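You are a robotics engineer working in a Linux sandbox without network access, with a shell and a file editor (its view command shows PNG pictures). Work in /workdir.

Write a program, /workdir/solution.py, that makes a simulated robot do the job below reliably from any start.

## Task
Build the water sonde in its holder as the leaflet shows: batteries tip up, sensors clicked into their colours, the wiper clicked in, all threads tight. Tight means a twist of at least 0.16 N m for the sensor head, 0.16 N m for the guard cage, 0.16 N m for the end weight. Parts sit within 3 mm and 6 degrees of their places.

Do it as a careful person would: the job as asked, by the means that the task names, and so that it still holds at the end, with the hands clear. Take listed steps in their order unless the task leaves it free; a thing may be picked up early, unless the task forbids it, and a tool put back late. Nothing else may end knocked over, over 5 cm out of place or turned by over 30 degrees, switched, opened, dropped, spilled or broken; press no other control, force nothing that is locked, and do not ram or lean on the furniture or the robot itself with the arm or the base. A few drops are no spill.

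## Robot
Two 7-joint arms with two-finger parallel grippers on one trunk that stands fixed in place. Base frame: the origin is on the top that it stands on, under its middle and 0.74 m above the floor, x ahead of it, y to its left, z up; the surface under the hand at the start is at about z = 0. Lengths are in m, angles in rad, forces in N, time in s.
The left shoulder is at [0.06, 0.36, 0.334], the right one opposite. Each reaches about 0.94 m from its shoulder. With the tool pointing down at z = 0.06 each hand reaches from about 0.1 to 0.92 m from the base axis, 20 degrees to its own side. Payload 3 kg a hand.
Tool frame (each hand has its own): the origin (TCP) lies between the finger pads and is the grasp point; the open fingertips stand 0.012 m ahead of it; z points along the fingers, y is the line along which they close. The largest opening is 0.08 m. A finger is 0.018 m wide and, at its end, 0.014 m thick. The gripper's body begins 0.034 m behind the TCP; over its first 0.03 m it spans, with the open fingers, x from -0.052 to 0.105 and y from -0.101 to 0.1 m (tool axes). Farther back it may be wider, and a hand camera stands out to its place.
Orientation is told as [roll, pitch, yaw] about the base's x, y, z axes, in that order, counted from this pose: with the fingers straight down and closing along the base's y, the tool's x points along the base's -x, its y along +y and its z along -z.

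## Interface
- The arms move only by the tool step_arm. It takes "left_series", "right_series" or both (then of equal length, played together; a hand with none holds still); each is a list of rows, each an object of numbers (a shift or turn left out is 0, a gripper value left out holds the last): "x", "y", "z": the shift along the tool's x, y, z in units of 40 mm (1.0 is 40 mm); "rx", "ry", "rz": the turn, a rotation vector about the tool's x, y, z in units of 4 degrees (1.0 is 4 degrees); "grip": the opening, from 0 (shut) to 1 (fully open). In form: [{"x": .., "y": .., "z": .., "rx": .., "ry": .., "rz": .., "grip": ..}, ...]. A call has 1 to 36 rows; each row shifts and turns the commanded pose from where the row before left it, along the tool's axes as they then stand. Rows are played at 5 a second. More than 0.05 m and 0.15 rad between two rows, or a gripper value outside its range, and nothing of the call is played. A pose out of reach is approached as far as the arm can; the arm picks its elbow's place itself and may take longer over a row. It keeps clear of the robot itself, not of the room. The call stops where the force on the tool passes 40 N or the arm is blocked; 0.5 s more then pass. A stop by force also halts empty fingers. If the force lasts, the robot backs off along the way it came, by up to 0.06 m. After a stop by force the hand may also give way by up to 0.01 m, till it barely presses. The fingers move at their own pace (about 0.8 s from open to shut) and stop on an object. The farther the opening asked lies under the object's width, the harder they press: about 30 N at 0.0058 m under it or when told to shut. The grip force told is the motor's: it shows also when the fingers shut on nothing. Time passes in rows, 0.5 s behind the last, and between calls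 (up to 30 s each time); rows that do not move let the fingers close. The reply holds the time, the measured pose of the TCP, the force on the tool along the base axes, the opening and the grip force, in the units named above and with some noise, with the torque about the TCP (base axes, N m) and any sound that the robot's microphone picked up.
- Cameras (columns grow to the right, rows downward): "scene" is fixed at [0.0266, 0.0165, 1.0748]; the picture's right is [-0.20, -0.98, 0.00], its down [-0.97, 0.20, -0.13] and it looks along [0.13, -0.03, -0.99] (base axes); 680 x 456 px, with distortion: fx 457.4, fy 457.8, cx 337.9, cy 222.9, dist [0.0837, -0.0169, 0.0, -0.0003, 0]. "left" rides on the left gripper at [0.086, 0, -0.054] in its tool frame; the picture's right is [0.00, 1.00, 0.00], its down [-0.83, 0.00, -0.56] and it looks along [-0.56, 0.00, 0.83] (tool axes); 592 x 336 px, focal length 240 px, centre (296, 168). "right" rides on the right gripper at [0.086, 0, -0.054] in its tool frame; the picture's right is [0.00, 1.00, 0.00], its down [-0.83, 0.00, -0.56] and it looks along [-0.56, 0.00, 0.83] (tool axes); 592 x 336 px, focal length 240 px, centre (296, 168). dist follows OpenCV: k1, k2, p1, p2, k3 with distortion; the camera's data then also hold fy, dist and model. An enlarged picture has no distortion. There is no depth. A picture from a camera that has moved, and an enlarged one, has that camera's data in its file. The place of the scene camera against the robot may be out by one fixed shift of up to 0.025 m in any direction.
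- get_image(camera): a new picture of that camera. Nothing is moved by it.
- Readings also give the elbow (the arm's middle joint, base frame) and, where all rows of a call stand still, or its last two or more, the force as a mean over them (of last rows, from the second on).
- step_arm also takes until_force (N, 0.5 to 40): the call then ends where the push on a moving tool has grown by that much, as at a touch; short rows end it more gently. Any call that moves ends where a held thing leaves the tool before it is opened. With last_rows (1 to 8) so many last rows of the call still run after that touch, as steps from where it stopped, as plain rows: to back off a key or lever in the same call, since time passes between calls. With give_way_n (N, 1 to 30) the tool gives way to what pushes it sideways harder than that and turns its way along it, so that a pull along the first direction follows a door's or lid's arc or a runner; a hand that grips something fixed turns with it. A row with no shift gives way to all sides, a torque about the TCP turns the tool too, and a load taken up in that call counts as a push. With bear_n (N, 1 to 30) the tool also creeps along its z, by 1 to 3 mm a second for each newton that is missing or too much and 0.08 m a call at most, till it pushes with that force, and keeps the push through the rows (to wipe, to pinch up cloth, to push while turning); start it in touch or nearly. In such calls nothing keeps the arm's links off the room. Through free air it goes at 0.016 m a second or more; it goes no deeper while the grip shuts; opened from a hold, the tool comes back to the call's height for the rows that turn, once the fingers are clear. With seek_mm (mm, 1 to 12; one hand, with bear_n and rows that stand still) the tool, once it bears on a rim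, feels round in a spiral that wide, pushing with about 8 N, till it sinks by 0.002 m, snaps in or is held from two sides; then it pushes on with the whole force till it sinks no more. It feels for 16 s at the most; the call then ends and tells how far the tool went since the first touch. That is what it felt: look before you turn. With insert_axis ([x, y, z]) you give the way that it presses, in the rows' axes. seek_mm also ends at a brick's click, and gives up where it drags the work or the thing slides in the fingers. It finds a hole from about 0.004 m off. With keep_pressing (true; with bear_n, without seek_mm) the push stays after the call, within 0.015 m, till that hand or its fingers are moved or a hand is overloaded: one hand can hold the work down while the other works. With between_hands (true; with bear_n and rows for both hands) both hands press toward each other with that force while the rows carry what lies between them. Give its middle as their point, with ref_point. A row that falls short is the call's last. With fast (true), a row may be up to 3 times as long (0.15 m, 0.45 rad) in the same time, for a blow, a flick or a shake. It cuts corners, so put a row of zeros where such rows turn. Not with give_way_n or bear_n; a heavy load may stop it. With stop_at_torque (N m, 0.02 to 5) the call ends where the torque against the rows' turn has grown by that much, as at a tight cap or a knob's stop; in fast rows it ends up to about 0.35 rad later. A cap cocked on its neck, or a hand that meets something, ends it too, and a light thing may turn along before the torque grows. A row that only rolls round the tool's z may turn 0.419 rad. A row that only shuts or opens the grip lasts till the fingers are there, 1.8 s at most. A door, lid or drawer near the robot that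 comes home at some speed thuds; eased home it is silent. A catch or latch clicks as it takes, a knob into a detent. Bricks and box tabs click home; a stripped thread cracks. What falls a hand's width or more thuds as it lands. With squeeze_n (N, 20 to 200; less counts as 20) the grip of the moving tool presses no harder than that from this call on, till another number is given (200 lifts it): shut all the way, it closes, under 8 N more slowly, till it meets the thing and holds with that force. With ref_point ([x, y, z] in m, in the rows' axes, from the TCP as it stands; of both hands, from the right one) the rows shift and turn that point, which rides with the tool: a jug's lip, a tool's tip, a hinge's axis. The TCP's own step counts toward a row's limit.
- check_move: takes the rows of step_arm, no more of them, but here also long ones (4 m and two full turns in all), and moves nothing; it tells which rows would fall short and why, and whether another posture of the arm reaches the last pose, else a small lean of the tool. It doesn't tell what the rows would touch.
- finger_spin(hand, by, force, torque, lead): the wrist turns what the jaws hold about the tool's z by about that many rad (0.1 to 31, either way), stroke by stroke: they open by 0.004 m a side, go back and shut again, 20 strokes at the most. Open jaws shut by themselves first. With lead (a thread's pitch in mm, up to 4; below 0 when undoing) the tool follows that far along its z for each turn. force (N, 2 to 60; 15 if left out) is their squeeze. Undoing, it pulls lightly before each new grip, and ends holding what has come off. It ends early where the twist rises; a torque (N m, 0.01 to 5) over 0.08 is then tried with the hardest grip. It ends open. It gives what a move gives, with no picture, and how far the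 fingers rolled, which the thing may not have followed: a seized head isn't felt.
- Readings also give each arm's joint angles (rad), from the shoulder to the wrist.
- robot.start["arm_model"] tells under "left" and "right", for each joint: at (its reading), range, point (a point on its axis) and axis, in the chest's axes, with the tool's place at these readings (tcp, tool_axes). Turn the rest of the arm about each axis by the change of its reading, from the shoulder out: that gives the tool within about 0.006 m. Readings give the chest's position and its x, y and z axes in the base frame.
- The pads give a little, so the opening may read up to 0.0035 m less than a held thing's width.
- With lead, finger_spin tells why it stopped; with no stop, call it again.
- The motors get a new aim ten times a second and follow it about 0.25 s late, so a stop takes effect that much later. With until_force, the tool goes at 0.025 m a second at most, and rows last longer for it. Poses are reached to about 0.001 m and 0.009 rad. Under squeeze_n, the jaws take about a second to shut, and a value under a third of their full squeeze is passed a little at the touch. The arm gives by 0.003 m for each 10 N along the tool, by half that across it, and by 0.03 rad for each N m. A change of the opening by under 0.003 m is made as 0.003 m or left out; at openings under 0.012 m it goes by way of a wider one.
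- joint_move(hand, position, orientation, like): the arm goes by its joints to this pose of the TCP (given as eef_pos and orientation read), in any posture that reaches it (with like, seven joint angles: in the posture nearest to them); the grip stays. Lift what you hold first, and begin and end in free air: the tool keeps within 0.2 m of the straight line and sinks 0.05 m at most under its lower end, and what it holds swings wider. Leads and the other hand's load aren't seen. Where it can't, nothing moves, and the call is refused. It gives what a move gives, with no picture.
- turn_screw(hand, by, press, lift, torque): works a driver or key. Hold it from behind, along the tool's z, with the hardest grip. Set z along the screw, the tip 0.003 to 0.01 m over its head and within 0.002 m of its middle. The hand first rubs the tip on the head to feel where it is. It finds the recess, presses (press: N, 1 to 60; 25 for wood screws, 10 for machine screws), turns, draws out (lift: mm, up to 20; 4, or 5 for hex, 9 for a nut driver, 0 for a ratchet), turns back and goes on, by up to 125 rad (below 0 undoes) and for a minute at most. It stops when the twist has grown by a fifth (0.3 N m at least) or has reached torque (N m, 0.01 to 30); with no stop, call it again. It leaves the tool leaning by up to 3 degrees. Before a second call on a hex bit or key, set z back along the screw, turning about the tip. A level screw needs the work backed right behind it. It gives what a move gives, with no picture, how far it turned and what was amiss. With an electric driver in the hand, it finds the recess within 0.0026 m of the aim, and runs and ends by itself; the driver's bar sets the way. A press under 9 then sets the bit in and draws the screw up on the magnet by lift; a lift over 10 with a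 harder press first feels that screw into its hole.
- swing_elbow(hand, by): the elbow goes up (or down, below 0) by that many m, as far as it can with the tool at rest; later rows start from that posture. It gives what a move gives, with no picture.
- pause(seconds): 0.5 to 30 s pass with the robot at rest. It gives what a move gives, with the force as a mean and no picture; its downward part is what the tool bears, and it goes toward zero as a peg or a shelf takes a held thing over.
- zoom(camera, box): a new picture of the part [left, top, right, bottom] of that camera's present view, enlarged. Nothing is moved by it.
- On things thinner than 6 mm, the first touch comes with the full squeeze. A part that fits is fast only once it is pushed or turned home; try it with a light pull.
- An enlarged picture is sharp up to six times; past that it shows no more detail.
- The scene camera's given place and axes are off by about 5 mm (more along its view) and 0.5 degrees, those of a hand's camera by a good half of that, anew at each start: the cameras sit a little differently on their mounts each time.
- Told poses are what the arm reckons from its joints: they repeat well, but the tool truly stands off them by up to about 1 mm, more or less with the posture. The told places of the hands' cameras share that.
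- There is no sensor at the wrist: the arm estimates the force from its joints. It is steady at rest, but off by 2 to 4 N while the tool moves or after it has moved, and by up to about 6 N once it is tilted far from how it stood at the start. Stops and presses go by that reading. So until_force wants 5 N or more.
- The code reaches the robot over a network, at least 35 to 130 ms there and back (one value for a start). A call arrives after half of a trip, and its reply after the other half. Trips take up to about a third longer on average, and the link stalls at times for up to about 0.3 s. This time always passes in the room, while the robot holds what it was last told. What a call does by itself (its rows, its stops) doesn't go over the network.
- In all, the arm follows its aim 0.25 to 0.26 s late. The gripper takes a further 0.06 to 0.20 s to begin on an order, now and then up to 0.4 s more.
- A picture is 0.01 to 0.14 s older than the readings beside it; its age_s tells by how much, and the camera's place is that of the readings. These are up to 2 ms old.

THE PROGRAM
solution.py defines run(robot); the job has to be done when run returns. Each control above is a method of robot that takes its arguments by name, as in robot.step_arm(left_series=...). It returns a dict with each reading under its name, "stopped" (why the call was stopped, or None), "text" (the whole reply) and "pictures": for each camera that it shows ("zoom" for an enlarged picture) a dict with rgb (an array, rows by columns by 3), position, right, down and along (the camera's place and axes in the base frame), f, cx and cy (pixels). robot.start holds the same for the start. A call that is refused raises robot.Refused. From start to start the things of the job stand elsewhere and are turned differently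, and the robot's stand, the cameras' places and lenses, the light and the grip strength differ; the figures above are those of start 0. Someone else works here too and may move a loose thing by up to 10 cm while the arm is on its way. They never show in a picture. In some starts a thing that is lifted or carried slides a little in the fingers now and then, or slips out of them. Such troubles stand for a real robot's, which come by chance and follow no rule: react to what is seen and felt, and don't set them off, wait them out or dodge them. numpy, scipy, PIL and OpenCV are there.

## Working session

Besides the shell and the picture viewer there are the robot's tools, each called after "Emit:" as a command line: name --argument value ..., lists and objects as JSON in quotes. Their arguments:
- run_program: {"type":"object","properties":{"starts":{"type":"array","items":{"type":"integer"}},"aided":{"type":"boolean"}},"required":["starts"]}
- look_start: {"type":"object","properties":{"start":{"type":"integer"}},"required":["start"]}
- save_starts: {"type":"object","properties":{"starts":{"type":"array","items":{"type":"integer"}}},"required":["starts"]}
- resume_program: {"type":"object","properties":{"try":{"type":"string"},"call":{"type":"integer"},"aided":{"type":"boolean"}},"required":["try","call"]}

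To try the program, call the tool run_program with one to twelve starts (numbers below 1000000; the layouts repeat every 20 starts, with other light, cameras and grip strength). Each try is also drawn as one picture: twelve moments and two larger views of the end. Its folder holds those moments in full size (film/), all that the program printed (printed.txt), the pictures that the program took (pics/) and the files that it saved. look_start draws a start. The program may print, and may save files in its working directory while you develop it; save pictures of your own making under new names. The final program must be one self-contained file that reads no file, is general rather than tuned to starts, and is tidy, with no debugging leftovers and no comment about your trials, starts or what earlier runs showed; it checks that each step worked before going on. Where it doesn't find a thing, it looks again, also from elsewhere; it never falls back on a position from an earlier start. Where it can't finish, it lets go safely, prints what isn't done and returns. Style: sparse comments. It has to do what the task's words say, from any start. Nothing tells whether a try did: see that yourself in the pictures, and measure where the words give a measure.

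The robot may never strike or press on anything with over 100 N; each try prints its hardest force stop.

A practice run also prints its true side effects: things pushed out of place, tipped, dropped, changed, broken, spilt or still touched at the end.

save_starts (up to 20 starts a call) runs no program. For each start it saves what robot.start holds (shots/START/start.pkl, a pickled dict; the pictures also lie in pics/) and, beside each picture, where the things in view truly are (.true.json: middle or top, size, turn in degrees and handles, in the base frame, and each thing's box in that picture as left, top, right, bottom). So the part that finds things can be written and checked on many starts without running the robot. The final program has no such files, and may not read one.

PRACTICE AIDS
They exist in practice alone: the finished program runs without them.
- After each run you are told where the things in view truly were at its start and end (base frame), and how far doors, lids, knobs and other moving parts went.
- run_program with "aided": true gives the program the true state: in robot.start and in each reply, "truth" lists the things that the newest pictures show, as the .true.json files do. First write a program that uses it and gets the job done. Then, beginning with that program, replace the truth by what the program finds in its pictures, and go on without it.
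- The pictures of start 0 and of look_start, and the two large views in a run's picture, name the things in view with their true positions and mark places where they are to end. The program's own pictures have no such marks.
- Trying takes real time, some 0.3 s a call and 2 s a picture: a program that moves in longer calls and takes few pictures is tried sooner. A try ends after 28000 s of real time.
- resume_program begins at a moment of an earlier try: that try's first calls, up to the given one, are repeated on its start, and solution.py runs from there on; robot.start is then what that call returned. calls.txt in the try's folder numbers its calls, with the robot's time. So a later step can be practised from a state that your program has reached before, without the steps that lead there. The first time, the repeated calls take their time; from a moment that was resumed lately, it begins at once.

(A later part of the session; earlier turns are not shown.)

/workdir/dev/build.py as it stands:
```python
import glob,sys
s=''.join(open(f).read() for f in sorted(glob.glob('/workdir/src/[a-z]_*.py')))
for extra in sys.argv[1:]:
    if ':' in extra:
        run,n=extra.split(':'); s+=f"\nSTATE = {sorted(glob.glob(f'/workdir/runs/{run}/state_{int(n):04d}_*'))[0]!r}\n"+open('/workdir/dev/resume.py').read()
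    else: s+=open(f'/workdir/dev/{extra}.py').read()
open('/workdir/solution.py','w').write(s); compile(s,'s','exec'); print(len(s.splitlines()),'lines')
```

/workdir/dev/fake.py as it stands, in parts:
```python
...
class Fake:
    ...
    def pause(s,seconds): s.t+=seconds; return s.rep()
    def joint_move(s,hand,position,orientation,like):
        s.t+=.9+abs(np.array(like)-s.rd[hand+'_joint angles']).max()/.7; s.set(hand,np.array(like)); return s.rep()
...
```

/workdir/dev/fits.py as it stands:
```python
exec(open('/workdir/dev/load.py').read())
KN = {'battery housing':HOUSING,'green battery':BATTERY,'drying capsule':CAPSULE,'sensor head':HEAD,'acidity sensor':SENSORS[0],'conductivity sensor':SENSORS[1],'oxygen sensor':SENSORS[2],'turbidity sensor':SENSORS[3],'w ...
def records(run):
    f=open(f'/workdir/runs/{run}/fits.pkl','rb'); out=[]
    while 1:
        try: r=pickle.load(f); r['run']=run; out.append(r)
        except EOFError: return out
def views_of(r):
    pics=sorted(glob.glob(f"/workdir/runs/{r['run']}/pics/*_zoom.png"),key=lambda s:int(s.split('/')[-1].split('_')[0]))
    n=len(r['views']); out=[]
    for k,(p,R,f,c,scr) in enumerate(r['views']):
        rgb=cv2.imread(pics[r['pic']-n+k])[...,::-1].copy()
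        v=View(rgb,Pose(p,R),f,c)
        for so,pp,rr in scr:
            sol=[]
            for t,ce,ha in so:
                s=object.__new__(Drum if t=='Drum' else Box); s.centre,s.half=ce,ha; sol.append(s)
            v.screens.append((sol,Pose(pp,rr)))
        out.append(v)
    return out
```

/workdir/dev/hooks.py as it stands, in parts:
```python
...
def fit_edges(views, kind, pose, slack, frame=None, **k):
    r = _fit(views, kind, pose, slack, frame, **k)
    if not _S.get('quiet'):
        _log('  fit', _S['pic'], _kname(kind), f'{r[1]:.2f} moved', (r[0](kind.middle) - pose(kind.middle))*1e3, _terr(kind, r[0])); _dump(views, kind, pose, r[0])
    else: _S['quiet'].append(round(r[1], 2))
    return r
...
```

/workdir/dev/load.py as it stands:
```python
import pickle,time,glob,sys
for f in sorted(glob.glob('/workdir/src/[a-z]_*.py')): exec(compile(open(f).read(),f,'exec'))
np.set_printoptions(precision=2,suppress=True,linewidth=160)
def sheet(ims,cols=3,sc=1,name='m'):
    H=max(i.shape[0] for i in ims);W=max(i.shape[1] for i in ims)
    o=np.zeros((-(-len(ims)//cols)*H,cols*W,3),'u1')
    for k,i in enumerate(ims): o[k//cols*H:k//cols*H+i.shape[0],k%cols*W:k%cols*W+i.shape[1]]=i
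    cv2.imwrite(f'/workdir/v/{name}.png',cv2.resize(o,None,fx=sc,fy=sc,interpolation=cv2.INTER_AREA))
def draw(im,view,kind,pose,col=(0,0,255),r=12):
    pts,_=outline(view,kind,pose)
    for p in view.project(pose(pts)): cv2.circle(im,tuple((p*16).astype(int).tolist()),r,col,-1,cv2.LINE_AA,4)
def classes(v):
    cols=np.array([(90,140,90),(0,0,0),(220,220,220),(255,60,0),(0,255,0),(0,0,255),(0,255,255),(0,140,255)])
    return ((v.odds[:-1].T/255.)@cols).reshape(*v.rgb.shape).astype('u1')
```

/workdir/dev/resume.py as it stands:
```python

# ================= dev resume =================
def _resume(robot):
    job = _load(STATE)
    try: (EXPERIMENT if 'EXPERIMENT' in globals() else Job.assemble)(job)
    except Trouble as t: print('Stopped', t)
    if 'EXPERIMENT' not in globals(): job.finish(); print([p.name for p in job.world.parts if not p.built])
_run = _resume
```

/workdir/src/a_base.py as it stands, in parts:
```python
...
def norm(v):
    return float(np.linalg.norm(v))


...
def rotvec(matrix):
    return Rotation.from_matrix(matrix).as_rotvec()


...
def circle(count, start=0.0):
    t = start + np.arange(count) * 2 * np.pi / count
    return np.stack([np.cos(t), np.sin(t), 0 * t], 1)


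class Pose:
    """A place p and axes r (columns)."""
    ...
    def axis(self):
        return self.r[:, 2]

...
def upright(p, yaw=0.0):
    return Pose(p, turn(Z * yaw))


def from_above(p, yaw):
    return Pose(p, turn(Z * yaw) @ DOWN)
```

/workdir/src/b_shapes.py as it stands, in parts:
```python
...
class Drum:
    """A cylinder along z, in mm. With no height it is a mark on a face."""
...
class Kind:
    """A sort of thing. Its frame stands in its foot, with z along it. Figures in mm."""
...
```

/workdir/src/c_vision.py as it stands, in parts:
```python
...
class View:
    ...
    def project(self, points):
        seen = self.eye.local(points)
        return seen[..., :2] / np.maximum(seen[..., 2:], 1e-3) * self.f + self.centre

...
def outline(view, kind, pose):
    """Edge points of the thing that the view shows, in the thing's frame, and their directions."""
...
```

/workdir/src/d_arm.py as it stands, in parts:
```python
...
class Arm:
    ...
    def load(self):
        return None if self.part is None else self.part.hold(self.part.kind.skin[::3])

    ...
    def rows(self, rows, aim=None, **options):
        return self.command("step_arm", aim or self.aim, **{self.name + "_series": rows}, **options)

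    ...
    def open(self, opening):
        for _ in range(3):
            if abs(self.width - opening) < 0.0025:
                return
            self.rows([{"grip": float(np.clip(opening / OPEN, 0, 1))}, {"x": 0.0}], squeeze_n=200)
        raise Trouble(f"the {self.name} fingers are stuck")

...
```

```bash
cd /workdir && grep -E " held .*(battery|capsule) \[" runs/025*/log.txt | cut -c1-230 | sed 's/  */ /g'; cat dev/f2.py dev/f3.py
```

```text
runs/025_start1/log.txt:[105 160s] held 33 drying capsule [0.59, 0.6, 0.44, 0.33, 0.46, 0.35] hold [-0.6 0. 60. ] d [-0.6 0. -1. ] deg [-0. -0.5 0. ] err [-0.5 -0.9 0.5] tilt 0.7/0 yaw 105/-101
runs/025_start1/log.txt:[108 162s] held 34 drying capsule [0.65, 0.5, 0.41, 0.31, 0.39, 0.26] hold [-0.5 0.1 60.3] d [0.1 0. 0.2] deg [-0.1 -0. 0. ] err [-0.6 -1. 0.1] tilt 0.1/1 yaw 106/-101
runs/025_start1/log.txt:[131 199s] held 36 battery [0.91, 0.61, 0.6, 0.44, 0.22, 0.43] hold [ 1.9 0.4 47. ] d [-1.1 0.4 -1. ] deg [-0.3 -1.1 -0. ] err [-0. 0.7 0.3] tilt 1.1/1 yaw 91/172
runs/025_start1/log.txt:[134 203s] held 37 battery [0.67, 0.75, 0.48, 0.33, 0.41, 0.17] hold [ 7. 0.2 46.6] d [ 5.1 -0.2 -0.4] deg [0.1 6. 0. ] err [-0.5 -2.1 0.6] tilt 6.0/1 yaw 91/172
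runs/025_start1/log.txt:[138 206s] held 38 battery [0.79, 0.54, 0.74, 0.46, 0.33, 0.31] hold [ 7.2 0.3 46. ] d [ 0.2 0.1 -0.6] deg [-0.1 0.1 -0. ] err [-0.1 -2.3 0.9] tilt 0.2/5 yaw 91/172
runs/025_start1/log.txt:[161 248s] held 40 battery [0.68, 0.61, 0.57, 0.27, 0.3, 0.34] hold [-4.3 0. 46.4] d [-1.3 0. -1.6] deg [-0. -1.4 0. ] err [-0.8 0. 0.6] tilt 1.5/1 yaw -179/5
runs/025_start1/log.txt:[164 252s] held 41 battery [0.78, 0.7, 0.37, 0.28, 0.34, 0.13] hold [-3.9 -0.1 46.1] d [ 0.4 -0.1 -0.3] deg [ 0.1 0.4 -0. ] err [-0.3 0.3 0.7] tilt 0.2/1 yaw 180/3
runs/025_start1/log.txt:[185 292s] held 43 battery [0.87, 0.46, 0.54, 0.35, 0.25, 0.35] hold [-4.3 0.1 46. ] d [-1.3 0.1 -2. ] deg [-0.1 -1.4 0. ] err [ 0.2 0.1 -0.1] tilt 1.5/1 yaw -0/95
runs/025_start1/log.txt:[188 296s] held 44 battery [0.7, 0.61, 0.51, 0.32, 0.39, 0.35] hold [-3.5 -0. 47.3] d [ 0.7 -0.1 1.3] deg [0.1 0.5 0. ] err [ 0.4 -0.4 -0.3] tilt 0.5/1 yaw 1/95
runs/025_start1/log.txt:[211 336s] held 46 battery [0.97, 0.52, 0.69, 0.41, 0.2, 0.5] hold [ 2.3 0.2 46.6] d [-0.7 0.2 -1.4] deg [-0.1 -0.7 -0. ] err [-0.7 0.1 0.4] tilt 0.5/1 yaw 91/-130
runs/025_start1/log.txt:[214 339s] held 47 battery [0.86, 0.71, 0.56, 0.5, 0.27, 0.28] hold [ 2.7 -0.1 47.4] d [ 0.4 -0.3 0.7] deg [0.1 0.1 0. ] err [ 0.1 0.1 -0.6] tilt 0.4/1 yaw 91/-130
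runs/025_start9/log.txt:[126 191s] held 41 drying capsule [0.62, 0.59, 0.48, 0.41, 0.49, 0.4] hold [-0.5 -0. 60.3] d [-0.5 -0. -0.7] deg [ 0. -0.5 0. ] err [-0.3 -0.1 0.5] tilt 0.5/0 yaw -165/-121
runs/025_start9/log.txt:[129 194s] held 42 drying capsule [0.64, 0.52, 0.47, 0.35, 0.47, 0.26] hold [-0.7 0.1 59.9] d [-0.2 0.1 -0.4] deg [-0.1 -0.3 0. ] err [ 0.2 -0.6 0.7] tilt 0.4/0 yaw -165/-121
runs/025_start9/log.txt:[149 227s] held 44 battery [0.91, 0.62, 0.88, 0.44, 0.32, 0.42] hold [ 2.1 0.1 46.5] d [-0.9 0.1 -1.5] deg [-0.1 -1.1 -0. ] err [-0.6 0.3 0.7] tilt 0.9/0 yaw 180/-159
runs/025_start9/log.txt:[152 231s] held 45 battery [0.77, 0.75, 0.43, 0.32, 0.4, 0.2] hold [ 2.5 0.1 46.6] d [0.4 0. 0.1] deg [-0.1 0.2 0. ] err [-0.1 -0.1 0.4] tilt 0.4/1 yaw -180/-159
runs/025_start9/log.txt:[175 273s] held 47 battery [0.84, 0.46, 0.6, 0.42, 0.24, 0.41] hold [-4.1 -0.2 46.4] d [-1.1 -0.2 -1.6] deg [ 0.1 -1.2 -0. ] err [ 0.3 -1.4 0.2] tilt 1.2/0 yaw -90/-167
runs/025_start9/log.txt:[178 277s] held 48 battery [0.58, 0.56, 0.53, 0.29, 0.32, 0.4] hold [-3.5 -0.1 46. ] d [ 0.6 0.1 -0.4] deg [-0. 0.7 0. ] err [-0.1 -0.3 0.3] tilt 0.5/1 yaw -89/-166
runs/025_start9/log.txt:[199 312s] held 50 battery [0.84, 0.46, 0.65, 0.39, 0.25, 0.45] hold [-4. -0.2 46.8] d [-1. -0.2 -1.2] deg [ 0.2 -1.1 0. ] err [ 1.5 0.1 -0.2] tilt 1.1/0 yaw 1/31
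runs/025_start9/log.txt:[202 315s] held 51 battery [0.66, 0.58, 0.44, 0.31, 0.32, 0.2] hold [-3.2 -0.3 46.3] d [ 0.8 -0.1 -0.4] deg [ 0.1 0.8 -0. ] err [ 1.2 -0.1 1. ] tilt 0.7/1 yaw 1/31
runs/025_start9/log.txt:[239 369s] held 53 battery [0.88, 0.48, 0.54, 0.41, 0.23, 0.46] hold [-4.4 -0.3 46. ] d [-1.4 -0.3 -2. ] deg [ 0.2 -1.4 -0. ] err [0.3 0.2 0.4] tilt 1.4/1 yaw 91/-105
runs/025_start9/log.txt:[242 372s] held 54 battery [0.62, 0.62, 0.43, 0.31, 0.4, 0.25] hold [-4.1 -0.3 45.8] d [ 0.3 0. -0.2] deg [0. 0.3 0. ] err [-0. 0.6 0. ] tilt 0.5/2 yaw 90/-106
# replay in-hand fits, with the starting hold disturbed as by a slide
exec(open('/workdir/dev/fits.py').read())
class A: pass
runs=[a for a in sys.argv[1:] if not a.startswith('-')]; verbose='-v' in sys.argv; stats={}
t0=time.process_time();n=0
for run in runs:
  for r in records(run):
    if 'tool' not in r or not r['truth']: continue
    kind=KN[r['kind']]; T=[x for x in r['truth'] if KN.get(x['name']) is kind]
    if not T: continue
    views=views_of(r); arm=A(); arm.pose=Pose(*r['tool']); before=Pose(*r['before'])
    x=min(T,key=lambda x:norm(before(kind.middle)-x['centre']))
    if abs(x['tilt'])>2 and x['tilt']<80: continue
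    if before.axis[2]>0.9: before=before.turned(swing(before.axis,Z),arm.pose.p)
    res=[]
    for slide,tilt in ((0,0),(0.004,0),(0.008,0),(0,0.1),(0,-0.1),(0.004,0.06),(0.004,-0.15)):
        part=Thing('p',kind); part.hold=arm.pose.inverse()@before.turned(turn(arm.pose.r[:,1]*-tilt),arm.pose.p).moved(slide*Z)
        fit_held(views,arm,part); p=arm.pose@part.hold; n+=1
        e=(p(kind.middle)-x['centre'])*1e3; t=np.degrees(angle(p.axis,Z))-x['tilt']
        res.append(f"{norm(e[:2]):.1f}/{e[2]:+.1f}/{t:+.0f}"); stats.setdefault((r['kind'],slide==tilt==0),[]).append((norm(e[:2]),e[2],abs(t)))
        bad=norm(e[:2])>1.8 or abs(t)>2.5 or abs(e[2])>2.5
        if bad: res[-1]='*'+res[-1]
    if verbose and any(s[0]=='*' for s in res): print(run,r['pic'],r['kind'],*res)
for k,v in sorted(stats.items()):
    v=np.array(v); print(k,len(v),'bad',((v[:,0]>1.8)|(v[:,2]>2.5)|(abs(v[:,1])>2.5)).sum(),'median',np.median(v,0))
print('cpu per fit',(time.process_time()-t0)/n)
exec(open('/workdir/dev/fits.py').read())
from scipy.optimize import minimize
data=[]
for run in ['023_start1','024_start1','024_start9']:
  for r in records(run):
    if r['kind']!='sensor head' or not r['truth']: continue
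    T=[x for x in r['truth'] if x['name']=='sensor head']
    if not T or T[0]['tilt']>0: continue
    a=Pose(*r['after'])
    if a.axis[2]<.99 or abs(a.p[2]+.029-T[0]['centre'][2])>.004: continue
    data.append((views_of(r),a,T[0],'tool' in r))
print(len(data),sum(d[3] for d in data), data[0][2])
data=[d for d in data if not d[3]]+[d for d in data if d[3]][::3]
def head(b,t,rt,rr,rh,r1=7.7,r2=5):
    H=circle(4)*rh
    return Kind([Drum(0, b, 29, "blue"), Drum(b, t, rt, "black")]+ [Drum(rr, rr, r1, c, at) for at, c in zip(H, SENSOR_COLOURS)]+ [Drum(rr, rr, r2, "black", at) for at in H],58, "blue", 2 * np.pi)
def ev(p):
    k=head(*p); S=[]
    for views,a,T,held in data:
        pose=upright([a.p[0],a.p[1],T['centre'][2]-.029 if held else 0],a.yaw)
        q,s,_=fit_edges(views,k,pose,[1,1,0,0,0,2],reach=1.5); S.append((s,*((q.p-pose.p)[:2]*1e3),held))
    S=np.array(S); return S[S[:,3]==0,0].mean(),S[S[:,3]==1,0].mean()
p=[46.6,58,25.8,58.05,16.6,7.7,5]; print(p,ev(p))
for it in range(2):
  for i,st in enumerate([.7,.7,.4,.6,.3,.3,.3]):
    best=None
    for d in (-2,-1,0,1,2):
        q=list(p); q[i]+=d*st/(it+1); q[3]=max(q[3],q[1]+.05); e=ev(q)
        if best is None or sum(e)>best[0]: best=(sum(e),q,e)
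    p=best[1]
  print(np.round(p,2),best[2])
```

```bash
cd /workdir && cat > dev/f4.py <<'E'
exec(open('/workdir/dev/fits.py').read())
run=sys.argv[1]; want=[int(a) for a in sys.argv[2:]]; ims=[]
for r in records(run):
    if r['pic'] in want and 'tool' in r:
        for v in views_of(r):
            k=KN[r['kind']]; px=v.project(Pose(*r['before'])(k.skin)); lo=np.maximum(px.min(0)-25,0).astype(int); hi=np.minimum(px.max(0)+25,v.size).astype(int)
            s=int(max(1,min(600//(hi[1]-lo[1]),400//(hi[0]-lo[0]))))
            im=cv2.resize(v.rgb[lo[1]:hi[1],lo[0]:hi[0],::-1].copy(),None,fx=s,fy=s,interpolation=cv2.INTER_CUBIC)
            for key,col in (('before',(0,255,255)),('after',(0,0,255))):
                pose=Pose(*r[key]); pts,_=outline(v,k,pose)
                for p in (v.project(pose(pts))-lo+.5)*s-.5: cv2.circle(im,tuple((p*16).astype(int).tolist()),20,col,-1,cv2.LINE_AA,4)
            cv2.putText(im,str(r['pic']),(5,20),0,.7,(255,0,255),2); ims.append(im)
sheet(ims,4,1.0)
E
python3 dev/f4.py 025_start1 34 36 37 41
```

```text
(no output)
```

View /workdir/v/m.png

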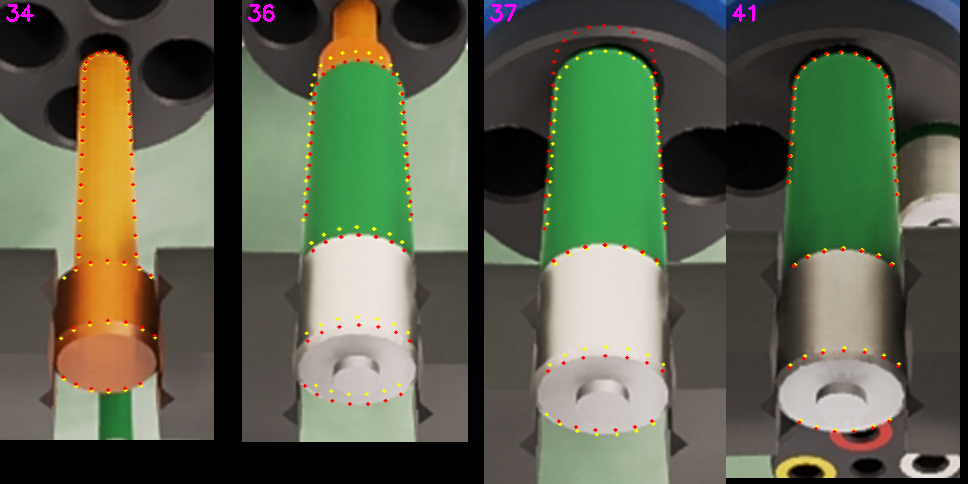

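```bash
cd /workdir && cat > dev/f5.py <<'E'
exec(open('/workdir/dev/fits.py').read())
runs=sys.argv[2:]; which=sys.argv[1]
def bat(r,r2,a,b): return Kind([Drum(0,a,r,"green"),Drum(a,b,r2,"white")],50,"green")
def cap(r,r2,a,b): return Kind([Drum(0,a,r,"orange"),Drum(a,b,r2,"orange")],61,"orange")
mk,p,name={'b':(bat,[7,7,36.4,49.2],'green battery'),'c':(cap,[4,6.9,52,61],'drying capsule')}[which]
data=[]
for run in runs:
  for r in records(run):
    if r['kind']!=name or not r['truth'] or 'tool' not in r: continue
    T=[x for x in r['truth'] if x['name']==name]; a=Pose(*r['after']); k=KN[name]
    if not T: continue
    x=min(T,key=lambda x:norm(a(k.middle)-x['centre']))
    if x['tilt']>1 or a.axis[2]<0.999: continue
    data.append((views_of(r),Pose(*r['tool']),upright(np.array(x['centre'])-k.middle)))
print(len(data)); data=data[:24]
def ev(p):
    k=mk(*p); S=[]
    for views,tool,pose in data:
        q,s,_=fit_edges(views,k,pose,[.4,.4,.4,.4,.6,0],frame=tool,reach=1.5); S.append((s,*((q(k.middle)-pose(k.middle))@tool.r*1e3)))
    return np.mean(S,0)
print(p,ev(p))
for it in range(2):
  for i,st in enumerate([.15,.15,.4,.4]):
    best=None
    for d in (-2,-1,0,1,2):
        q=list(p); q[i]+=d*st/(it+1); e=ev(q)
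        if best is None or e[0]>best[0]: best=(e[0],q,e)
    p=best[1]
  print(np.round(p,2),best[2])
E
(python3 dev/f5.py b 024_start1 024_start9 025_start1 025_start9 & python3 dev/f5.py c 022_start1 022_start9 023_start1 023_start9 024_start1 024_start9 024_start6 025_start1 025_start9; wait); grep -h '"size"' -A3 start0/pics/000_scene.json | head -0; python3 - <<'E'
import json,glob
f=sorted(glob.glob('/workdir/shots/*/pics/*scene.true.json'))[0]
d=json.load(open(f)); d=d if isinstance(d,list) else d.get('things',d)
for t in d: print({k:v for k,v in t.items() if k!='box'})
E
```

```text
8
[4, 6.9, 52, 61] [ 0.46 -0.04 -0.01 -0.04]
[ 4.3  7.2 52.  61. ] [ 0.64 -0.09  0.15 -0.08]
[ 4.22  7.2  52.   61.2 ] [ 0.71 -0.07  0.19 -0.06]
27
[7, 7, 36.4, 49.2] [ 0.67 -0.1   0.01 -0.11]
[ 7.   7.  36.4 49.6] [ 0.68 -0.09  0.03 -0.06]
[ 6.92  6.92 36.6  49.6 ] [ 0.7  -0.04  0.01 -0.04]
{'name': 'battery housing', 'centre': [0.111, 0.22, 0.037], 'size': [0.058, 0.058, 0.074], 'yaw': -62.0, 'tilt': 0, 'foot_top_z': [0.0, 0.074]}
{'name': 'green battery', 'centre': [0.226, 0.195, 0.025], 'size': [0.014, 0.014, 0.05], 'yaw': -17.0, 'tilt': 0, 'foot_top_z': [0.0, 0.05]}
{'name': 'green battery', 'centre': [0.426, -0.026, 0.025], 'size': [0.014, 0.014, 0.05], 'yaw': -160.0, 'tilt': 0, 'foot_top_z': [0.0, 0.05]}
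{'name': 'green battery', 'centre': [0.451, 0.222, 0.025], 'size': [0.014, 0.014, 0.05], 'yaw': -110.0, 'tilt': 0, 'foot_top_z': [0.0, 0.05]}
{'name': 'green battery', 'centre': [0.374, 0.037, 0.025], 'size': [0.014, 0.014, 0.05], 'yaw': -11.0, 'tilt': 0, 'foot_top_z': [0.0, 0.05]}
{'name': 'drying capsule', 'centre': [0.266, 0.25, 0.036], 'size': [0.014, 0.014, 0.061], 'yaw': -89.0, 'tilt': 0, 'foot_top_z': [0.005, 0.066]}
{'name': 'sensor head', 'centre': [0.126, 0.12, 0.029], 'size': [0.058, 0.058, 0.058], 'yaw': -100.0, 'tilt': 0, 'foot_top_z': [0.0, 0.058]}
{'name': 'acidity sensor', 'centre': [0.345, -0.163, 0.032], 'size': [0.012, 0.012, 0.053], 'yaw': -118.0, 'tilt': 0, 'foot_top_z': [0.005, 0.058]}
{'name': 'conductivity sensor', 'centre': [0.373, -0.229, 0.036], 'size': [0.012, 0.012, 0.061], 'yaw': -118.0, 'tilt': 0, 'foot_top_z': [0.005, 0.066]}
{'name': 'oxygen sensor', 'centre': [0.324, -0.203, 0.04], 'size': [0.012, 0.012, 0.069], 'yaw': -118.0, 'tilt': 0, 'foot_top_z': [0.005, 0.074]}
{'name': 'turbidity sensor', 'centre': [0.394, -0.189, 0.044], 'size': [0.012, 0.012, 0.077], 'yaw': -118.0, 'tilt': 0, 'foot_top_z': [0.005, 0.082]}
{'name': 'wiper', 'centre': [0.2, -0.373, 0.006], 'size': [0.044, 0.014, 0.094], 'yaw': 138.0, 'tilt': 88, 'foot_top_z': [-0.002, 0.014]}
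{'name': 'guard cage', 'centre': [0.134, 0.018, 0.029], 'size': [0.058, 0.058, 0.098], 'yaw': 8.0, 'tilt': 90, 'foot_top_z': [0.0, 0.058]}
{'name': 'end weight', 'centre': [0.357, 0.116, 0.01], 'size': [0.058, 0.058, 0.02], 'yaw': -92.0, 'tilt': 0, 'foot_top_z': [0.0, 0.02]}
{'name': 'leaflet', 'centre': [0.584, -0.036, 0.133], 'size': [0.42, 0.193, 0.265], 'yaw': -93.0, 'tilt': 0, 'foot_top_z': [0.0, 0.265]}
{'name': 'cell block', 'centre': [0.265, 0.295, 0.012], 'size': [0.136, 0.096, 0.023], 'yaw': -89.0, 'tilt': 0, 'foot_top_z': [0.0, 0.023]}
```

```bash
cd /workdir && grep -E " (held|fit) [0-9]+ sensor head" runs/02[345]*/log.txt | grep -B2 -A3 -E "held.* d \[ ?-?[0-9.]+ +-?[0-9.]+ +6\.|deg \[ ?[-0-9.]+ +(-4.3|2.7)" | sed 's/  */ /g;s/runs.//' | cut -c1-200; cat runs/024_start9/printed.txt | head -30; sed -n 1,40p runs/014_start16/printed.txt | cut -c1-400
```

```text
024_start1/log.txt:[239 383s] held 49 sensor head [0.73, 0.73, 0.39, 0.32, 0.31, 0.27] hold [-0.1 -0.3 37.9] d [-0.1 -0.3 -2.1] deg [0.1 0.1 0.4] err [-0.5 1. 2. ] tilt 0.1/0 yaw 15/15
024_start1/log.txt:[242 387s] held 50 sensor head [0.74, 0.72, 0.64, 0.36, 0.34, 0.32] hold [ 0.2 -0.4 38.3] d [ 0.3 -0.1 0.5] deg [-0. 0. 0.2] err [0.1 0.5 1.4] tilt 0.2/0 yaw 16/15
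024_start1/log.txt:[477 652s] held 51 sensor head [0.35, 0.28, 0.25, 0.75, 0.63, 0.47] hold [ 0.1 -0.6 46. ] d [ 0.2 -0.5 6. ] deg [ 0. 0.2 -8.7] err [ 0.3 -0.2 2.1] tilt 0.1/0 yaw 24/24
024_start1/log.txt:[480 656s] held 52 sensor head [0.75, 0.75, 0.76, 0.3, 0.28, 0.25] hold [ 0.1 -0.2 46.2] d [-0.1 0.4 0.2] deg [-0.1 0. -0.1] err [0.2 0.4 1.4] tilt 0.1/0 yaw 16/15
024_start1/log.txt:[484 659s] held 53 sensor head [0.74, 0.74, 0.74, 0.32, 0.35, 0.27] hold [ 0.3 -0.2 46.4] d [ 0.2 -0.1 0.2] deg [-0. 0.4 -0. ] err [-0. 0.3 1.3] tilt 0.4/0 yaw 16/16
024_start1/log.txt:[491 682s] held 54 sensor head [0.73, 0.72, 0.64, 0.32, 0.3, 0.26] hold [ 2.2 -0.3 45.8] d [ 1.9 -0.1 -0.6] deg [-0.1 2.7 -0.4] err [0.4 0.6 1.6] tilt 2.9/3 yaw 16/16
024_start1/log.txt:[508 722s] fit 55 sensor head 0.36 moved [0.3 0.4 0. ] err [ 0.4 0.5 -62. ] tilt 180.0/0 yaw -138/28
024_start1/log.txt:[511 725s] fit 56 sensor head 0.42 moved [-0. 0.9 0. ] err [ 0.4 1.4 -62. ] tilt 180.0/0 yaw 2/28
024_start1/log.txt:[517 733s] fit 57 sensor head 0.40 moved [ 1.2 2.2 -0. ] err [ 0.6 0.8 -62. ] tilt 180.0/0 yaw 45/28
--
024_start9/log.txt:[277 407s] held 57 sensor head [0.72, 0.61, 0.33, 0.31, 0.27, 0.25] hold [ 0.6 -0.4 38.2] d [ 0.6 -0.4 -1.8] deg [-0.1 0.2 -0.2] err [ 0.2 -0.1 0.8] tilt 0.4/0 yaw 45/45
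024_start9/log.txt:[280 410s] held 58 sensor head [0.74, 0.47, 0.71, 0.34, 0.33, 0.29] hold [ 0.7 -0.3 38.1] d [ 0.1 0.1 -0. ] deg [-0.1 -0.1 0. ] err [0.3 0.3 1.8] tilt 0.2/0 yaw 45/45
024_start9/log.txt:[511 658s] held 59 sensor head [0.26, 0.22, 0.29, 0.74, 0.73, 0.7] hold [-0.8 -0.7 46.1] d [-0.8 -0.6 6.1] deg [-0.1 0.1 -2. ] err [-0.4 0.7 1.7] tilt 0.1/0 yaw 47/48
024_start9/log.txt:[514 662s] held 60 sensor head [0.72, 0.72, 0.73, 0.31, 0.27, 0.3] hold [-1. -0.5 46. ] d [-0.2 0.2 -0.1] deg [-0. 0. -0.3] err [-0.2 -0.1 1.1] tilt 0.2/0 yaw 46/46
024_start9/log.txt:[521 667s] held 61 sensor head [0.71, 0.72, 0.74, 0.32, 0.33, 0.23] hold [-1.2 -0.8 46.1] d [-0.2 -0.3 0.1] deg [ 0. -0.3 0.1] err [-0.5 0.5 0.9] tilt 0.3/0 yaw 45/46
024_start9/log.txt:[855 995s] held 62 sensor head [0.69, 0.68, 0.59, 0.33, 0.31, 0.23] hold [ 0.7 -0. 39.7] d [ 0.7 -0.1 -0.3] deg [-0.1 0.2 1. ] err [-0.2 0.4 0.8] tilt 0.3/0 yaw 59/60
024_start9/log.txt:[858 998s] held 63 sensor head [0.69, 0.69, 0.65, 0.31, 0.31, 0.22] hold [ 0.7 -0.5 40. ] d [-0.1 -0.5 0.3] deg [-0. -0.1 -0.1] err [-0.4 0.9 1.2] tilt 0.3/0 yaw 60/60
024_start9/log.txt:[864 1003s] held 64 sensor head [0.7, 0.7, 0.72, 0.33, 0.29, 0.26] hold [ 0.7 -0.2 40.1] d [0.1 0.3 0.1] deg [-0. -0.3 0.3] err [-0.3 0.1 1.1] tilt 0.0/0 yaw 60/60
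024_start9/log.txt:[871 1026s] held 65 sensor head [0.67, 0.39, 0.78, 0.35, 0.29, 0.31] hold [-2.2 -0.7 39.5] d [-3. -0.5 -0.6] deg [ 0.5 -4.3 1.7] err [-0.5 0.7 1.1] tilt 4.6/4 yaw 59/58
024_start9/log.txt:[885 1062s] fit 66 sensor head 0.41 moved [-1.1 -0.9 0. ] err [ 4.6 0.1 -62. ] tilt 180.0/0 yaw -157/17
024_start9/log.txt:[888 1064s] fit 67 sensor head 0.38 moved [-2.4 -1.4 0. ] err [ -0.7 0.1 -62. ] tilt 180.0/0 yaw -36/17
024_start9/log.txt:[894 1072s] fit 68 sensor head 0.42 moved [-1.1 -0.7 -0. ] err [ 0.1 -0.1 -62. ] tilt 180.0/0 yaw 101/17
Trying again: the right arm finds no way.
Trying again: the sensor head does not get tight.
Trying again: the sensor head does not get tight.
Trying again: the sensor head does not go in.
Trying again: something is in the way to the sensor head.
Trying again: something is in the way to the sensor head.
Trying again: something is in the way to the sensor head.
Trying again: something is in the way to the sensor head.
Trying again: something is in the way to the sensor head.
Stopped: the sensor head could not be fitted.
Not done: sensor head, red sensor, yellow sensor, green sensor, white sensor, wiper, guard cage, end weight.
#3 t=96 p=[224.5  12.   35.8] o=[-0.003, -0.004, 1.564] F=[-1.4, -0.5, 0.0] Mz=0.08 w=57.9 g=20 
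   exact 2 [ 0.3 -0.5 -0.3]
#8 t=105 p=[379.6  49.6 111.7] o=[-0.002, 0.004, 2.787] F=[-0.7, 0.4, -0.1] Mz=0.01 w=57.9 g=21 stopped in row 15 (right hand): the force on the tool changed by as much as
#10 t=108 p=[379.   50.3 111.4] o=[0.002, -0.002, -0.206] F=[-1.3, 0.4, -3.3] Mz=0.22 w=57.9 g=21 
#12 t=110 p=[379.4  49.4 112.3] o=[0.004, -0.002, -0.215] F=[-0.4, -0.5, 0.1] Mz=0.22 w=70.0 g=0 
#15 t=115 p=[379.3  50.3 112.2] o=[0.005, 0.0, 2.792] F=[-0.8, -0.7, -0.2] Mz=0.08 w=57.0 g=25 
#16 t=118 p=[379.4  50.6 111.2] o=[-0.002, 0.002, -0.206] F=[-2.6, 0.9, 0.0] Mz=0.07 w=57.0 g=24 
#18 t=119 p=[379.6  50.5 111.7] o=[0.0, 0.004, -0.204] F=[-1.5, -0.6, 0.1] Mz=0.02 w=70.0 g=0 
#21 t=124 p=[379.9  49.8 111.7] o=[0.004, -0.004, 2.789] F=[-2.3, -1.7, -0.7] Mz=0.14 w=57.9 g=25 
#22 t=127 p=[379.3  50.  110.8] o=[0.003, 0.004, -0.211] F=[-1.2, 0.1, -0.3] Mz=0.03 w=57.9 g=25 
#24 t=128 p=[379.5  50.1 111.9] o=[-0.003, 0.0, -0.209] F=[-1.0, -1.2, -0.4] Mz=0.0 w=70.0 g=0 
#27 t=134 p=[379.3  50.5 111.8] o=[-0.002, 0.001, 2.793] F=[-0.4, -1.2, -0.7] Mz=0.01 w=57.6 g=24 
#28 t=138 p=[379.1  50.5 111.6] o=[-0.004, 0.0, -0.206] F=[-0.4, -2.7, 0.0] Mz=0.08 w=57.6 g=24 
#30 t=140 p=[379.1  50.3 111.9] o=[0.004, 0.004, -0.208] F=[0.0, -0.6, 0.9] Mz=0.01 w=69.7 g=0 
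#33 t=146 p=[379.8  50.5 111.7] o=[0.003, -0.003, 2.791] F=[-0.8, -1.6, 1.3] Mz=0.14 w=57.4 g=25 
#34 t=149 p=[380.   50.  112.1] o=[0.002, 0.005, -0.205] F=[0.3, -0.7, -0.4] Mz=-0.08 w=57.4 g=24 
#36 t=151 p=[379.9  49.9 111.7] o=[0.002, 0.005, -0.206] F=[0.1, -0.5, -0.4] Mz=-0.03 w=70.4 g=0 
#39 t=156 p=[379.6  50.1 111.9] o=[0.0, -0.002, 2.794] F=[-0.3, -2.2, 0.0] Mz=0.02 w=57.6 g=25 
#40 t=160 p=[379.6  49.7 112. ] o=[0.004, 0.002, -0.206] F=[-0.1, -0.5, -0.6] Mz=0.06 w=57.6 g=25 
#42 t=162 p=[379.7  49.9 112.1] o=[0.004, 0.002, -0.206] F=[0.0, -1.3, -0.3] Mz=0.05 w=69.7 g=0 
#45 t=167 p=[379.5  49.7 112.2] o=[0.0, 0.0, 2.787] F=[-0.3, -0.2, -0.7] Mz=0.04 w=57.0 g=27 
#46 t=169 p=[379.4  49.9 111.8] o=[0.002, 0.002, 2.098] F=[1.2, -0.3, 0.9] Mz=-0.06 w=57.0 g=28 stopped in row 3 (right hand): the torque grew by the amount asked; the com
#48 t=170 p=[379.4  49.9 111.8] o=[0.002, 0.002, 2.098] F=[1.3, -0.3, 0.8] Mz=-0.09 w=57.0 g=28 
#49 t=172 p=[379.4  50.  111.8] o=[0.003, 0.003, 2.047] F=[0.8, -2.2, 0.3] Mz=-0.02 w=57.0 g=27 stopped in row 6 (right hand): the torque grew by the amount asked; the com
#51 t=173 p=[379.4  50.  111.8] o=[0.002, 0.003, 2.047] F=[1.3, -2.4, 0.2] Mz=-0.02 w=57.0 g=28 
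#52 t=174 p=[379.4  50.  111.8] o=[0.002, 0.003, 2.047] F=[1.0, -2.2, 0.3] Mz=-0.02 w=70.0 g=0 
#53 t=187 p=[379.3  49.9 111.7] o=[0.0, 0.002, 1.838] F=[0.0, -1.1, -0.4] Mz=0.14 w=71.9 g=0 the twist at the wrist rose to the torque asked for fingers rolled: 0.035 strokes: 2
the twist at the wrist rose to the torque asked for 
chest position: [-0.0001, 0.0001, 0.3339]
chest axes: [[1.0, 0.0, 0.0], [0.0, 1.0, 0.0], [0.0, 0.0, 1.0]]
fingers rolled: 0.035
strokes: 2
stopped: the twist at the wrist rose to the torque asked for
```

```bash
cd /workdir && tail -30 runs/026_start1/solution.py; tail -8 runs/026_start1/printed.txt | cut -c1-500; grep -n -B3 -A8 finger_spin runs/016_start16/solution.py | head -60; grep -h -i -E "roll|stroke" runs/01[1-6]*/printed.txt | cut -c1-300 | head
```

```text
import numpy as np
def run(robot):
    h='left'
    def step(rows,**k): return robot.step_arm(**{h+'_series':rows},**k)
    def truth():
        r=robot.get_image(camera=h)
        print('   T',[(t['name'][:9],t['yaw'],t['centre'][2]) for t in r.get('truth',[]) if 'head' in t['name'] or 'housing' in t['name']])
    def steps(n,a):
        o=[]
        for i in range(n):
            r=step([{'rz':float(np.degrees(a)/4)}]); o.append(f"{r[h+'_moment'][2]:.2f}")
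            if i==0: y0=r[h+'_joint angles'][6]
        print('  g',r[h+'_grip_force'],'w',r[h+'_width'],'dq',round(r[h+'_joint angles'][6]-y0,3),' '.join(o)); truth()
    for sq in (20,30,200):
        r=step([{'grip':0.9},{'x':0},{'x':0}],squeeze_n=200); print('open Mz',r[h+'_moment'][2]); truth()
        r=step([{'grip':0},{'x':0},{'x':0}],squeeze_n=sq); print('squeeze',sq,'Mz',r[h+'_moment'][2],r[h+'_grip_force'])
        steps(20,0.01)
    r=step([{'grip':0.9},{'x':0},{'x':0}],squeeze_n=200); print('open Mz',r[h+'_moment'][2]); 
    for tq in (0.2,0.3,0.45):
        r=robot.finger_spin(hand=h,by=1.0,force=30,torque=tq,lead=2); print(tq,r['clock'],r['stopped'],r['text'][-160:].replace('\n',' | '),r.get('heard')); truth()
   T [('battery h', 179.0, 0.045), ('sensor he', 13.0, 0.099)]
open Mz -0.16
0.2 558.1 the twist at the wrist rose to the torque asked for , 1.0, 0.0], [0.0, 0.0, 1.0]] | stops so far: 1, the hardest at 40 N | fingers rolled: 0.017 | strokes: 2 | stopped: the twist at the wrist rose to the torque asked for None
   T [('battery h', -179.0, 0.045), ('sensor he', 15.0, 0.099)]
0.3 570.3 the twist at the wrist rose to the torque asked for , 1.0, 0.0], [0.0, 0.0, 1.0]] | stops so far: 1, the hardest at 40 N | fingers rolled: 0.035 | strokes: 2 | stopped: the twist at the wrist rose to the torque asked for None
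   T [('battery h', -179.0, 0.045), ('sensor he', 16.0, 0.099)]
0.45 582.6 the twist at the wrist rose to the torque asked for , 1.0, 0.0], [0.0, 0.0, 1.0]] | stops so far: 1, the hardest at 40 N | fingers rolled: 0.035 | strokes: 2 | stopped: the twist at the wrist rose to the torque asked for None
   T [('battery h', -179.0, 0.045), ('sensor he', 17.0, 0.099)]
#43 t=174 p=[379.6  49.7 111.3] o=[0.002, 0.003, 1.182] F=[-0.4, -1.6, 0.5] Mz=0.04 w=72.8 g=0  fingers rolled: 3.002 strokes: 3
#45 t=191 p=[379.9  49.5 110. ] o=[0.0, 0.009, 0.274] F=[-0.6, -0.3, 0.4] Mz=0.05 w=72.8 g=0  fingers rolled: 3.002 strokes: 3
fingers rolled: 3.002
strokes: 3
#17 t=207 p=[386.1  51.3 109.7] o=[-0.01, 0.009, 1.496] F=[0.2, -1.9, -0.6] Mz=0.0 w=21.8 g=0  fingers rolled: 0.995 strokes: 1
#53 t=187 p=[379.3  49.9 111.7] o=[0.0, 0.002, 1.838] F=[0.0, -1.1, -0.4] Mz=0.14 w=71.9 g=0 the twist at the wrist rose to the torque asked for fingers rolled: 0.035 strokes: 2
fingers rolled: 0.035
strokes: 2
```

```bash
cd /workdir && grep -h -B3 -A2 REFUSED runs/024_start6/log.txt | sed 's/  */ /g' | cut -c1-260 | head -24; echo; grep -h -B2 -A1 REFUSED runs/025_start9/log.txt | sed 's/  */ /g' | cut -c1-260 | head -40; grep -n -i refus runs/024_start6/calls.txt | head -3; wc -l runs/024_start6/calls.txt
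```

```text
[259 428s] r step_arm 9 {'until_force': 8} p [330.2 -18.7 110.8] F [ 0.3 -0.8 0.3] Mz -0.07 q7 -0.649 w 0.0 row 8 (right hand): TOUCH was asked; the commanded pose now 
[260 429s] build battery
[260 429s] plan_pick battery right end [174. 327.4 48. ] yaw 180 cost 2.36 q [ 0.7 1. 0.7 1.4 0.1 1.2 -1.9](0.003, (0, -42), 0.02) cpu 1.0
[262 432s] REFUSED joint_move it found no way there; nothing moved
[264 433s] REFUSED joint_move it found no way there; nothing moved
[266 434s] REFUSED joint_move it found no way there; nothing moved
[268 436s] REFUSED joint_move it found no way there; nothing moved
[270 438s] REFUSED joint_move it found no way there; nothing moved
[272 439s] REFUSED joint_move it found no way there; nothing moved
[272 439s] !! TROUBLE in fetch : the right arm finds no way
[272 439s] plan_pick battery right end [172.5 324.8 48. ] yaw 120 cost 2.97 q [ 0.6 0.8 0.9 2. 0.1 0.1 -1.1](0.003, (0, -42), 0.02) cpu 1.0
[273 439s] REFUSED joint_move it found no way there; nothing moved
[275 442s] REFUSED joint_move it found no way there; nothing moved
[277 444s] REFUSED joint_move it found no way there; nothing moved
[279 446s] REFUSED joint_move it found no way there; nothing moved
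[281 448s] REFUSED joint_move it found no way there; nothing moved
[283 450s] REFUSED joint_move it found no way there; nothing moved
[283 450s] !! TROUBLE in fetch : the right arm finds no way
[283 450s] plan_pick battery right end [174. 327.4 48. ] yaw 180 cost 4.34 q [ 0.7 1. 0.7 1.4 0.1 1.2 -1.9](0.003, (0, -42), 0.02) cpu 1.0
[284 450s] REFUSED joint_move it found no way there; nothing moved
[286 454s] REFUSED joint_move it found no way there; nothing moved
[288 457s] REFUSED joint_move it found no way there; nothing moved
[290 459s] REFUSED joint_move it found no way there; nothing moved
[292 460s] REFUSED joint_move it found no way there; nothing moved

[212 332s] build battery
[212 332s] plan_pick battery right end [297.8 287.9 48. ] yaw 150 cost 0.60 q [ 1.2 0.6 0. 1.6 0. 0.9 -1.4](0.003, (0, 0), 0.02) cpu 0.3
[217 342s] REFUSED joint_move it found no way there; nothing moved
[219 344s] REFUSED joint_move it found no way there; nothing moved
[221 345s] REFUSED joint_move it found no way there; nothing moved
[223 347s] REFUSED joint_move it found no way there; nothing moved
[225 349s] REFUSED joint_move it found no way there; nothing moved
[227 351s] REFUSED joint_move it found no way there; nothing moved
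[227 351s] !! TROUBLE in fetch : the right arm finds no way
--
[488 778s] hand_over left wiper
[488 778s] plan_handover left wiper right end [387. 201. 222.1] yaw 146 cost 0.49 q [ 1.1 0.1 -0. 2.3 -0.1 0.3 -1.4] giver [-0.2 0.1 0.2 2.5 0.8 1.4 -2.7] cpu 1.0
[489 778s] REFUSED joint_move it found no way there; nothing moved
[498 794s] held 74 wiper [0.39, 0.25, 0.25, 0.21, 0.28, 0.31] hold [40.9 0.4 7.9] d [ 0.9 0.4 -0.5] deg [ 0.1 0.5 -0.1] err [0.6 0. 1.2] tilt 29.2/28 yaw -34/-43
304 runs/024_start6/calls.txt
```

```bash
cd /workdir && sed -n 255,266p runs/024_start6/calls.txt; cat dev/p2.py | head -30; cat > dev/x_check.py <<'E'

import pickle
np.set_printoptions(precision=2, suppress=True, linewidth=200)
def run(robot):
    things, model, qs = pickle.load(open('/workdir/worlds/6.pkl','rb'))
    r = robot.pause(seconds=0.5)
    def pose(h): return Pose(r[h+'_eef_pos'], Rotation.from_euler("xyz", r[h+'_orientation']).as_matrix() @ DOWN)
    print(pose('right').p, r['right_joint angles'], pose('left').p, r['left_joint angles'])
    def check(goals):
        a = pose('right'); rows = []
        for g in goals:
            row = np.append((g.p - a.p) @ a.r / 0.04, np.degrees(rotvec(a.r.T @ g.r)) / 4); a = g
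            rows.append(dict(zip(("x", "y", "z", "rx", "ry", "rz"), row.tolist())))
        c = robot.check_move(right_series=rows); return c
    def jm(g, like=None):
        nonlocal r
        try:
            r = robot.joint_move(hand='right', position=g.p.tolist(), orientation=Rotation.from_matrix(g.r @ DOWN).as_euler("xyz").tolist(), **({'like': like} if like else {}))
            print('moved', g.p, r['right_joint angles'], r['stopped'])
        except robot.Refused as e: print('refused', g.p, e)
    jm(from_above([0.36, 0.2, 0.25], 2.6), [1.1, 0.5, 0, 1.6, 0, 0.9, -1.4])
    for yaw in (2.6, 1.57):
      for z in (0.14,):
        for y in (0.2, 0.29, 0.36):
            c = check([from_above([x, y, z], yaw) for x in np.arange(0.36, 0.1, -0.01)])
            print(yaw, z, y, c['text'][:500]); 
    print({k: v for k, v in c.items() if k != 'text'})
    for x in (0.34, 0.32, 0.30, 0.28, 0.26): jm(from_above([x, 0.288, 0.143], 2.6), [1.2, 0.6, 0, 1.6, 0, 0.9, -1.4])
E
python3 dev/build.py x_check
```

```text
255 422.1 s step_arm
256 423.3 s joint_move
257 424.4 s pause
258 425.6 s step_arm
259 427.8 s step_arm
260 428.8 s step_arm
261 431.8 s joint_move
262 432.9 s joint_move
263 434.1 s joint_move
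264 435.9 s joint_move
265 437.9 s joint_move
266 439.2 s joint_move
# planner test on saved worlds
exec(open('dev/load.py').read()); sys.path.insert(0,'dev')
from fake import Fake
def world_job(n):
    things,model,_=pickle.load(open(f'worlds/{n}.pkl','rb'))
    F=Fake(n,globals()); J=Job(F)
    TT=J.world.things if len(things[0])==3 else J.world.things[:9]+J.world.batteries+[J.world.wiper]+J.world.sensors
    for t,(p,l,*_) in zip(TT,things):
        t.pose=None if p is None else Pose(*p)
        if t.name=='block' and l<.025: t.kind=BLOCKS[0]
    for a in J.arms: F.set(a.name,PARK)
    J.link.call('pause',seconds=0)
    return F,J
def at(J,F,way):
    arm=J.approach(way); arm.aim=arm.pose; arm.go(way.end); return arm
def play(n):
    s=''
    F,J=world_job(n); out=[]; t0=time.time()
    C=J.crowded(); out.append(str({p.name:round(float(c),1) for p,c in C.items()}))
    for part in J.world.parts:
        try:
            C.pop(part,None)
            for p,later in list(C.items()):
                if J.pick_cost(p,True)+1<min(later,DETOUR):
                    del C[p]; way,style=J.plan_pick(p,True); arm=at(J,F,way); arm.open(held_width(p.kind,way.hold)); arm.part,p.hold=p,way.hold; J.leave(arm)
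                    w=J.plan_detour(arm,p); at(J,F,w); arm.disown(); arm.open(w.opening); J.leave(arm); out.append(f"MOVE {p.name}{style[1]}{np.round(p.middle[:2],2)}")
            way,style=J.plan_pick(part); arm=at(J,F,way); arm.open(held_width(part.kind,way.hold)); arm.part,part.hold=part,way.hold; J.leave(arm)
            s=f"{part.name[:3]}:{arm.name[0]}{way.cost:.1f}"+(str(style[1]) if any(style[1]) else '')+('g' if style[2]<.02 else '')
            e=J.plan_entry(arm,part,part.hold)
            if e is None and not takings(part.kind,part.hold):
1896 lines
```

Emit:
resume_program --try "024_start6" --call 261

```text
start 6: the program ran to its end; ended at 437 s after 13 calls; force stops 1, the hardest at 42 N; side effects: none; picture: runs/027_start6/film.png
truly, at the start (base frame, m): battery housing middle [0.439, 0.156, 0.037], turned -44.0 degrees; green battery middle [0.226, 0.023, 0.025], turned 81.0 degrees; green battery middle [0.17, 0.327, 0.025], turned 172.0 degrees; green battery middle [0.294, 0.107, 0.025], turned 131.0 degrees; green battery middle [0.109, 0.186, 0.025], turned 100.0 degrees; drying capsule middle [0.318, 0.172, 0.036], turned -82.0 degrees; sensor head middle [0.177, -0.04, 0.029], turned 56.0 degrees; acidity sensor middle [0.347, -0.21, 0.032], turned -59.0 degrees; conductivity sensor middle [0.418, -0.22, 0.036], turned -59.0 degrees; oxygen sensor middle [0.37, -0.248, 0.04], turned -59.0 degrees; turbidity sensor middle [0.395, -0.181, 0.044], turned -59.0 degrees; wiper middle [0.215, -0.19, 0.006], turned -47.0 degrees; guard cage middle [0.439, 0.036, 0.029], turned -53.0 degrees; end weight middle [0.424, -0.077, 0.01], turned 106.0 degrees; leaflet middle [0.637, 0.011, 0.133], turned -91.0 degrees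; sample bottle middle [0.71, -0.42, 0.068], turned -107.0 degrees
truly, at the end (base frame, m): green battery middle [0.17, 0.327, 0.025], turned 172.0 degrees; sensor head middle [0.177, -0.04, 0.029], turned 56.0 degrees; guard cage middle [0.438, 0.124, 0.029], turned 178.0 degrees; cell block middle [0.312, 0.216, 0.012], turned -82.0 degrees; leaflet middle [0.637, 0.011, 0.133], turned -91.0 degrees
[0.26 0.18 0.22] [0.773, 0.318, 0.405, 1.951, 0.131, 1.059, -1.302] [0.16 0.73 0.41] [-1.272, -0.552, -0.023, 2.403, -0.012, 1.286, -0.792]
moved [0.36 0.2  0.25] [1.023, 0.34, 0.063, 1.827, -0.024, 0.974, -1.501] None
2.6 0.14 0.2 every row is in reach
2.6 0.14 0.29 right hand would fall short: row 13, 14, 15, 16, 17, 18, 19, 20, 21, 22, 23, 24, 25, 26 (row 13: the arm would meet the other arm; short by 0.005 m and 0.0 rad; no clear posture reaches the last pose from here)
2.6 0.14 0.36 right hand would fall short: row 6, 7, 8, 9, 10, 11, 12, 13, 14, 15, 16, 17, 18, 19, 20, 21, 22, 23, 24, 25, 26 (row 6: the arm would meet the other arm; short by 0.01 m and 0.0 rad; no clear posture reaches the last pose from here)
1.57 0.14 0.2 every row is in reach
1.57 0.14 0.29 right hand would fall short: row 13, 14, 15, 16, 17, 18, 19, 20, 21, 22, 23, 24, 25, 26 (row 13: the arm would meet the other arm; short by 0.005 m and 0.0 rad; no clear posture reaches the last pose from here)
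1.57 0.14 0.36 right hand would fall short: row 6, 7, 8, 9, 10, 11, 12, 13, 14, 15, 16, 17, 18, 19, 20, 21, 22, 23, 24, 25, 26 (row 6: the arm would meet the other arm; short by 0.01 m and 0.0 rad; no clear posture reaches the last pose from here)
{'stopped': None, 'right hand would fall short': 'row 6, 7, 8, 9, 10, 11, 12, 13, 14, 15, 16, 17, 18, 19, 20, 21, 22, 23, 24, 25, 26 (row 6: the arm would meet the other arm; short by 0.01 m and 0.0 rad; no clear posture reaches the last pose from here)', 'pictures': {}}
moved [0.34 0.29 0.14] [1.134, 0.696, 0.035, 1.545, -0.03, 0.902, -1.415] None
refused [0.32 0.29 0.14] it found no way there; nothing moved
refused [0.3  0.29 0.14] it found no way there; nothing moved
refused [0.28 0.29 0.14] it found no way there; nothing moved
refused [0.26 0.29 0.14] it found no way there; nothing moved
```

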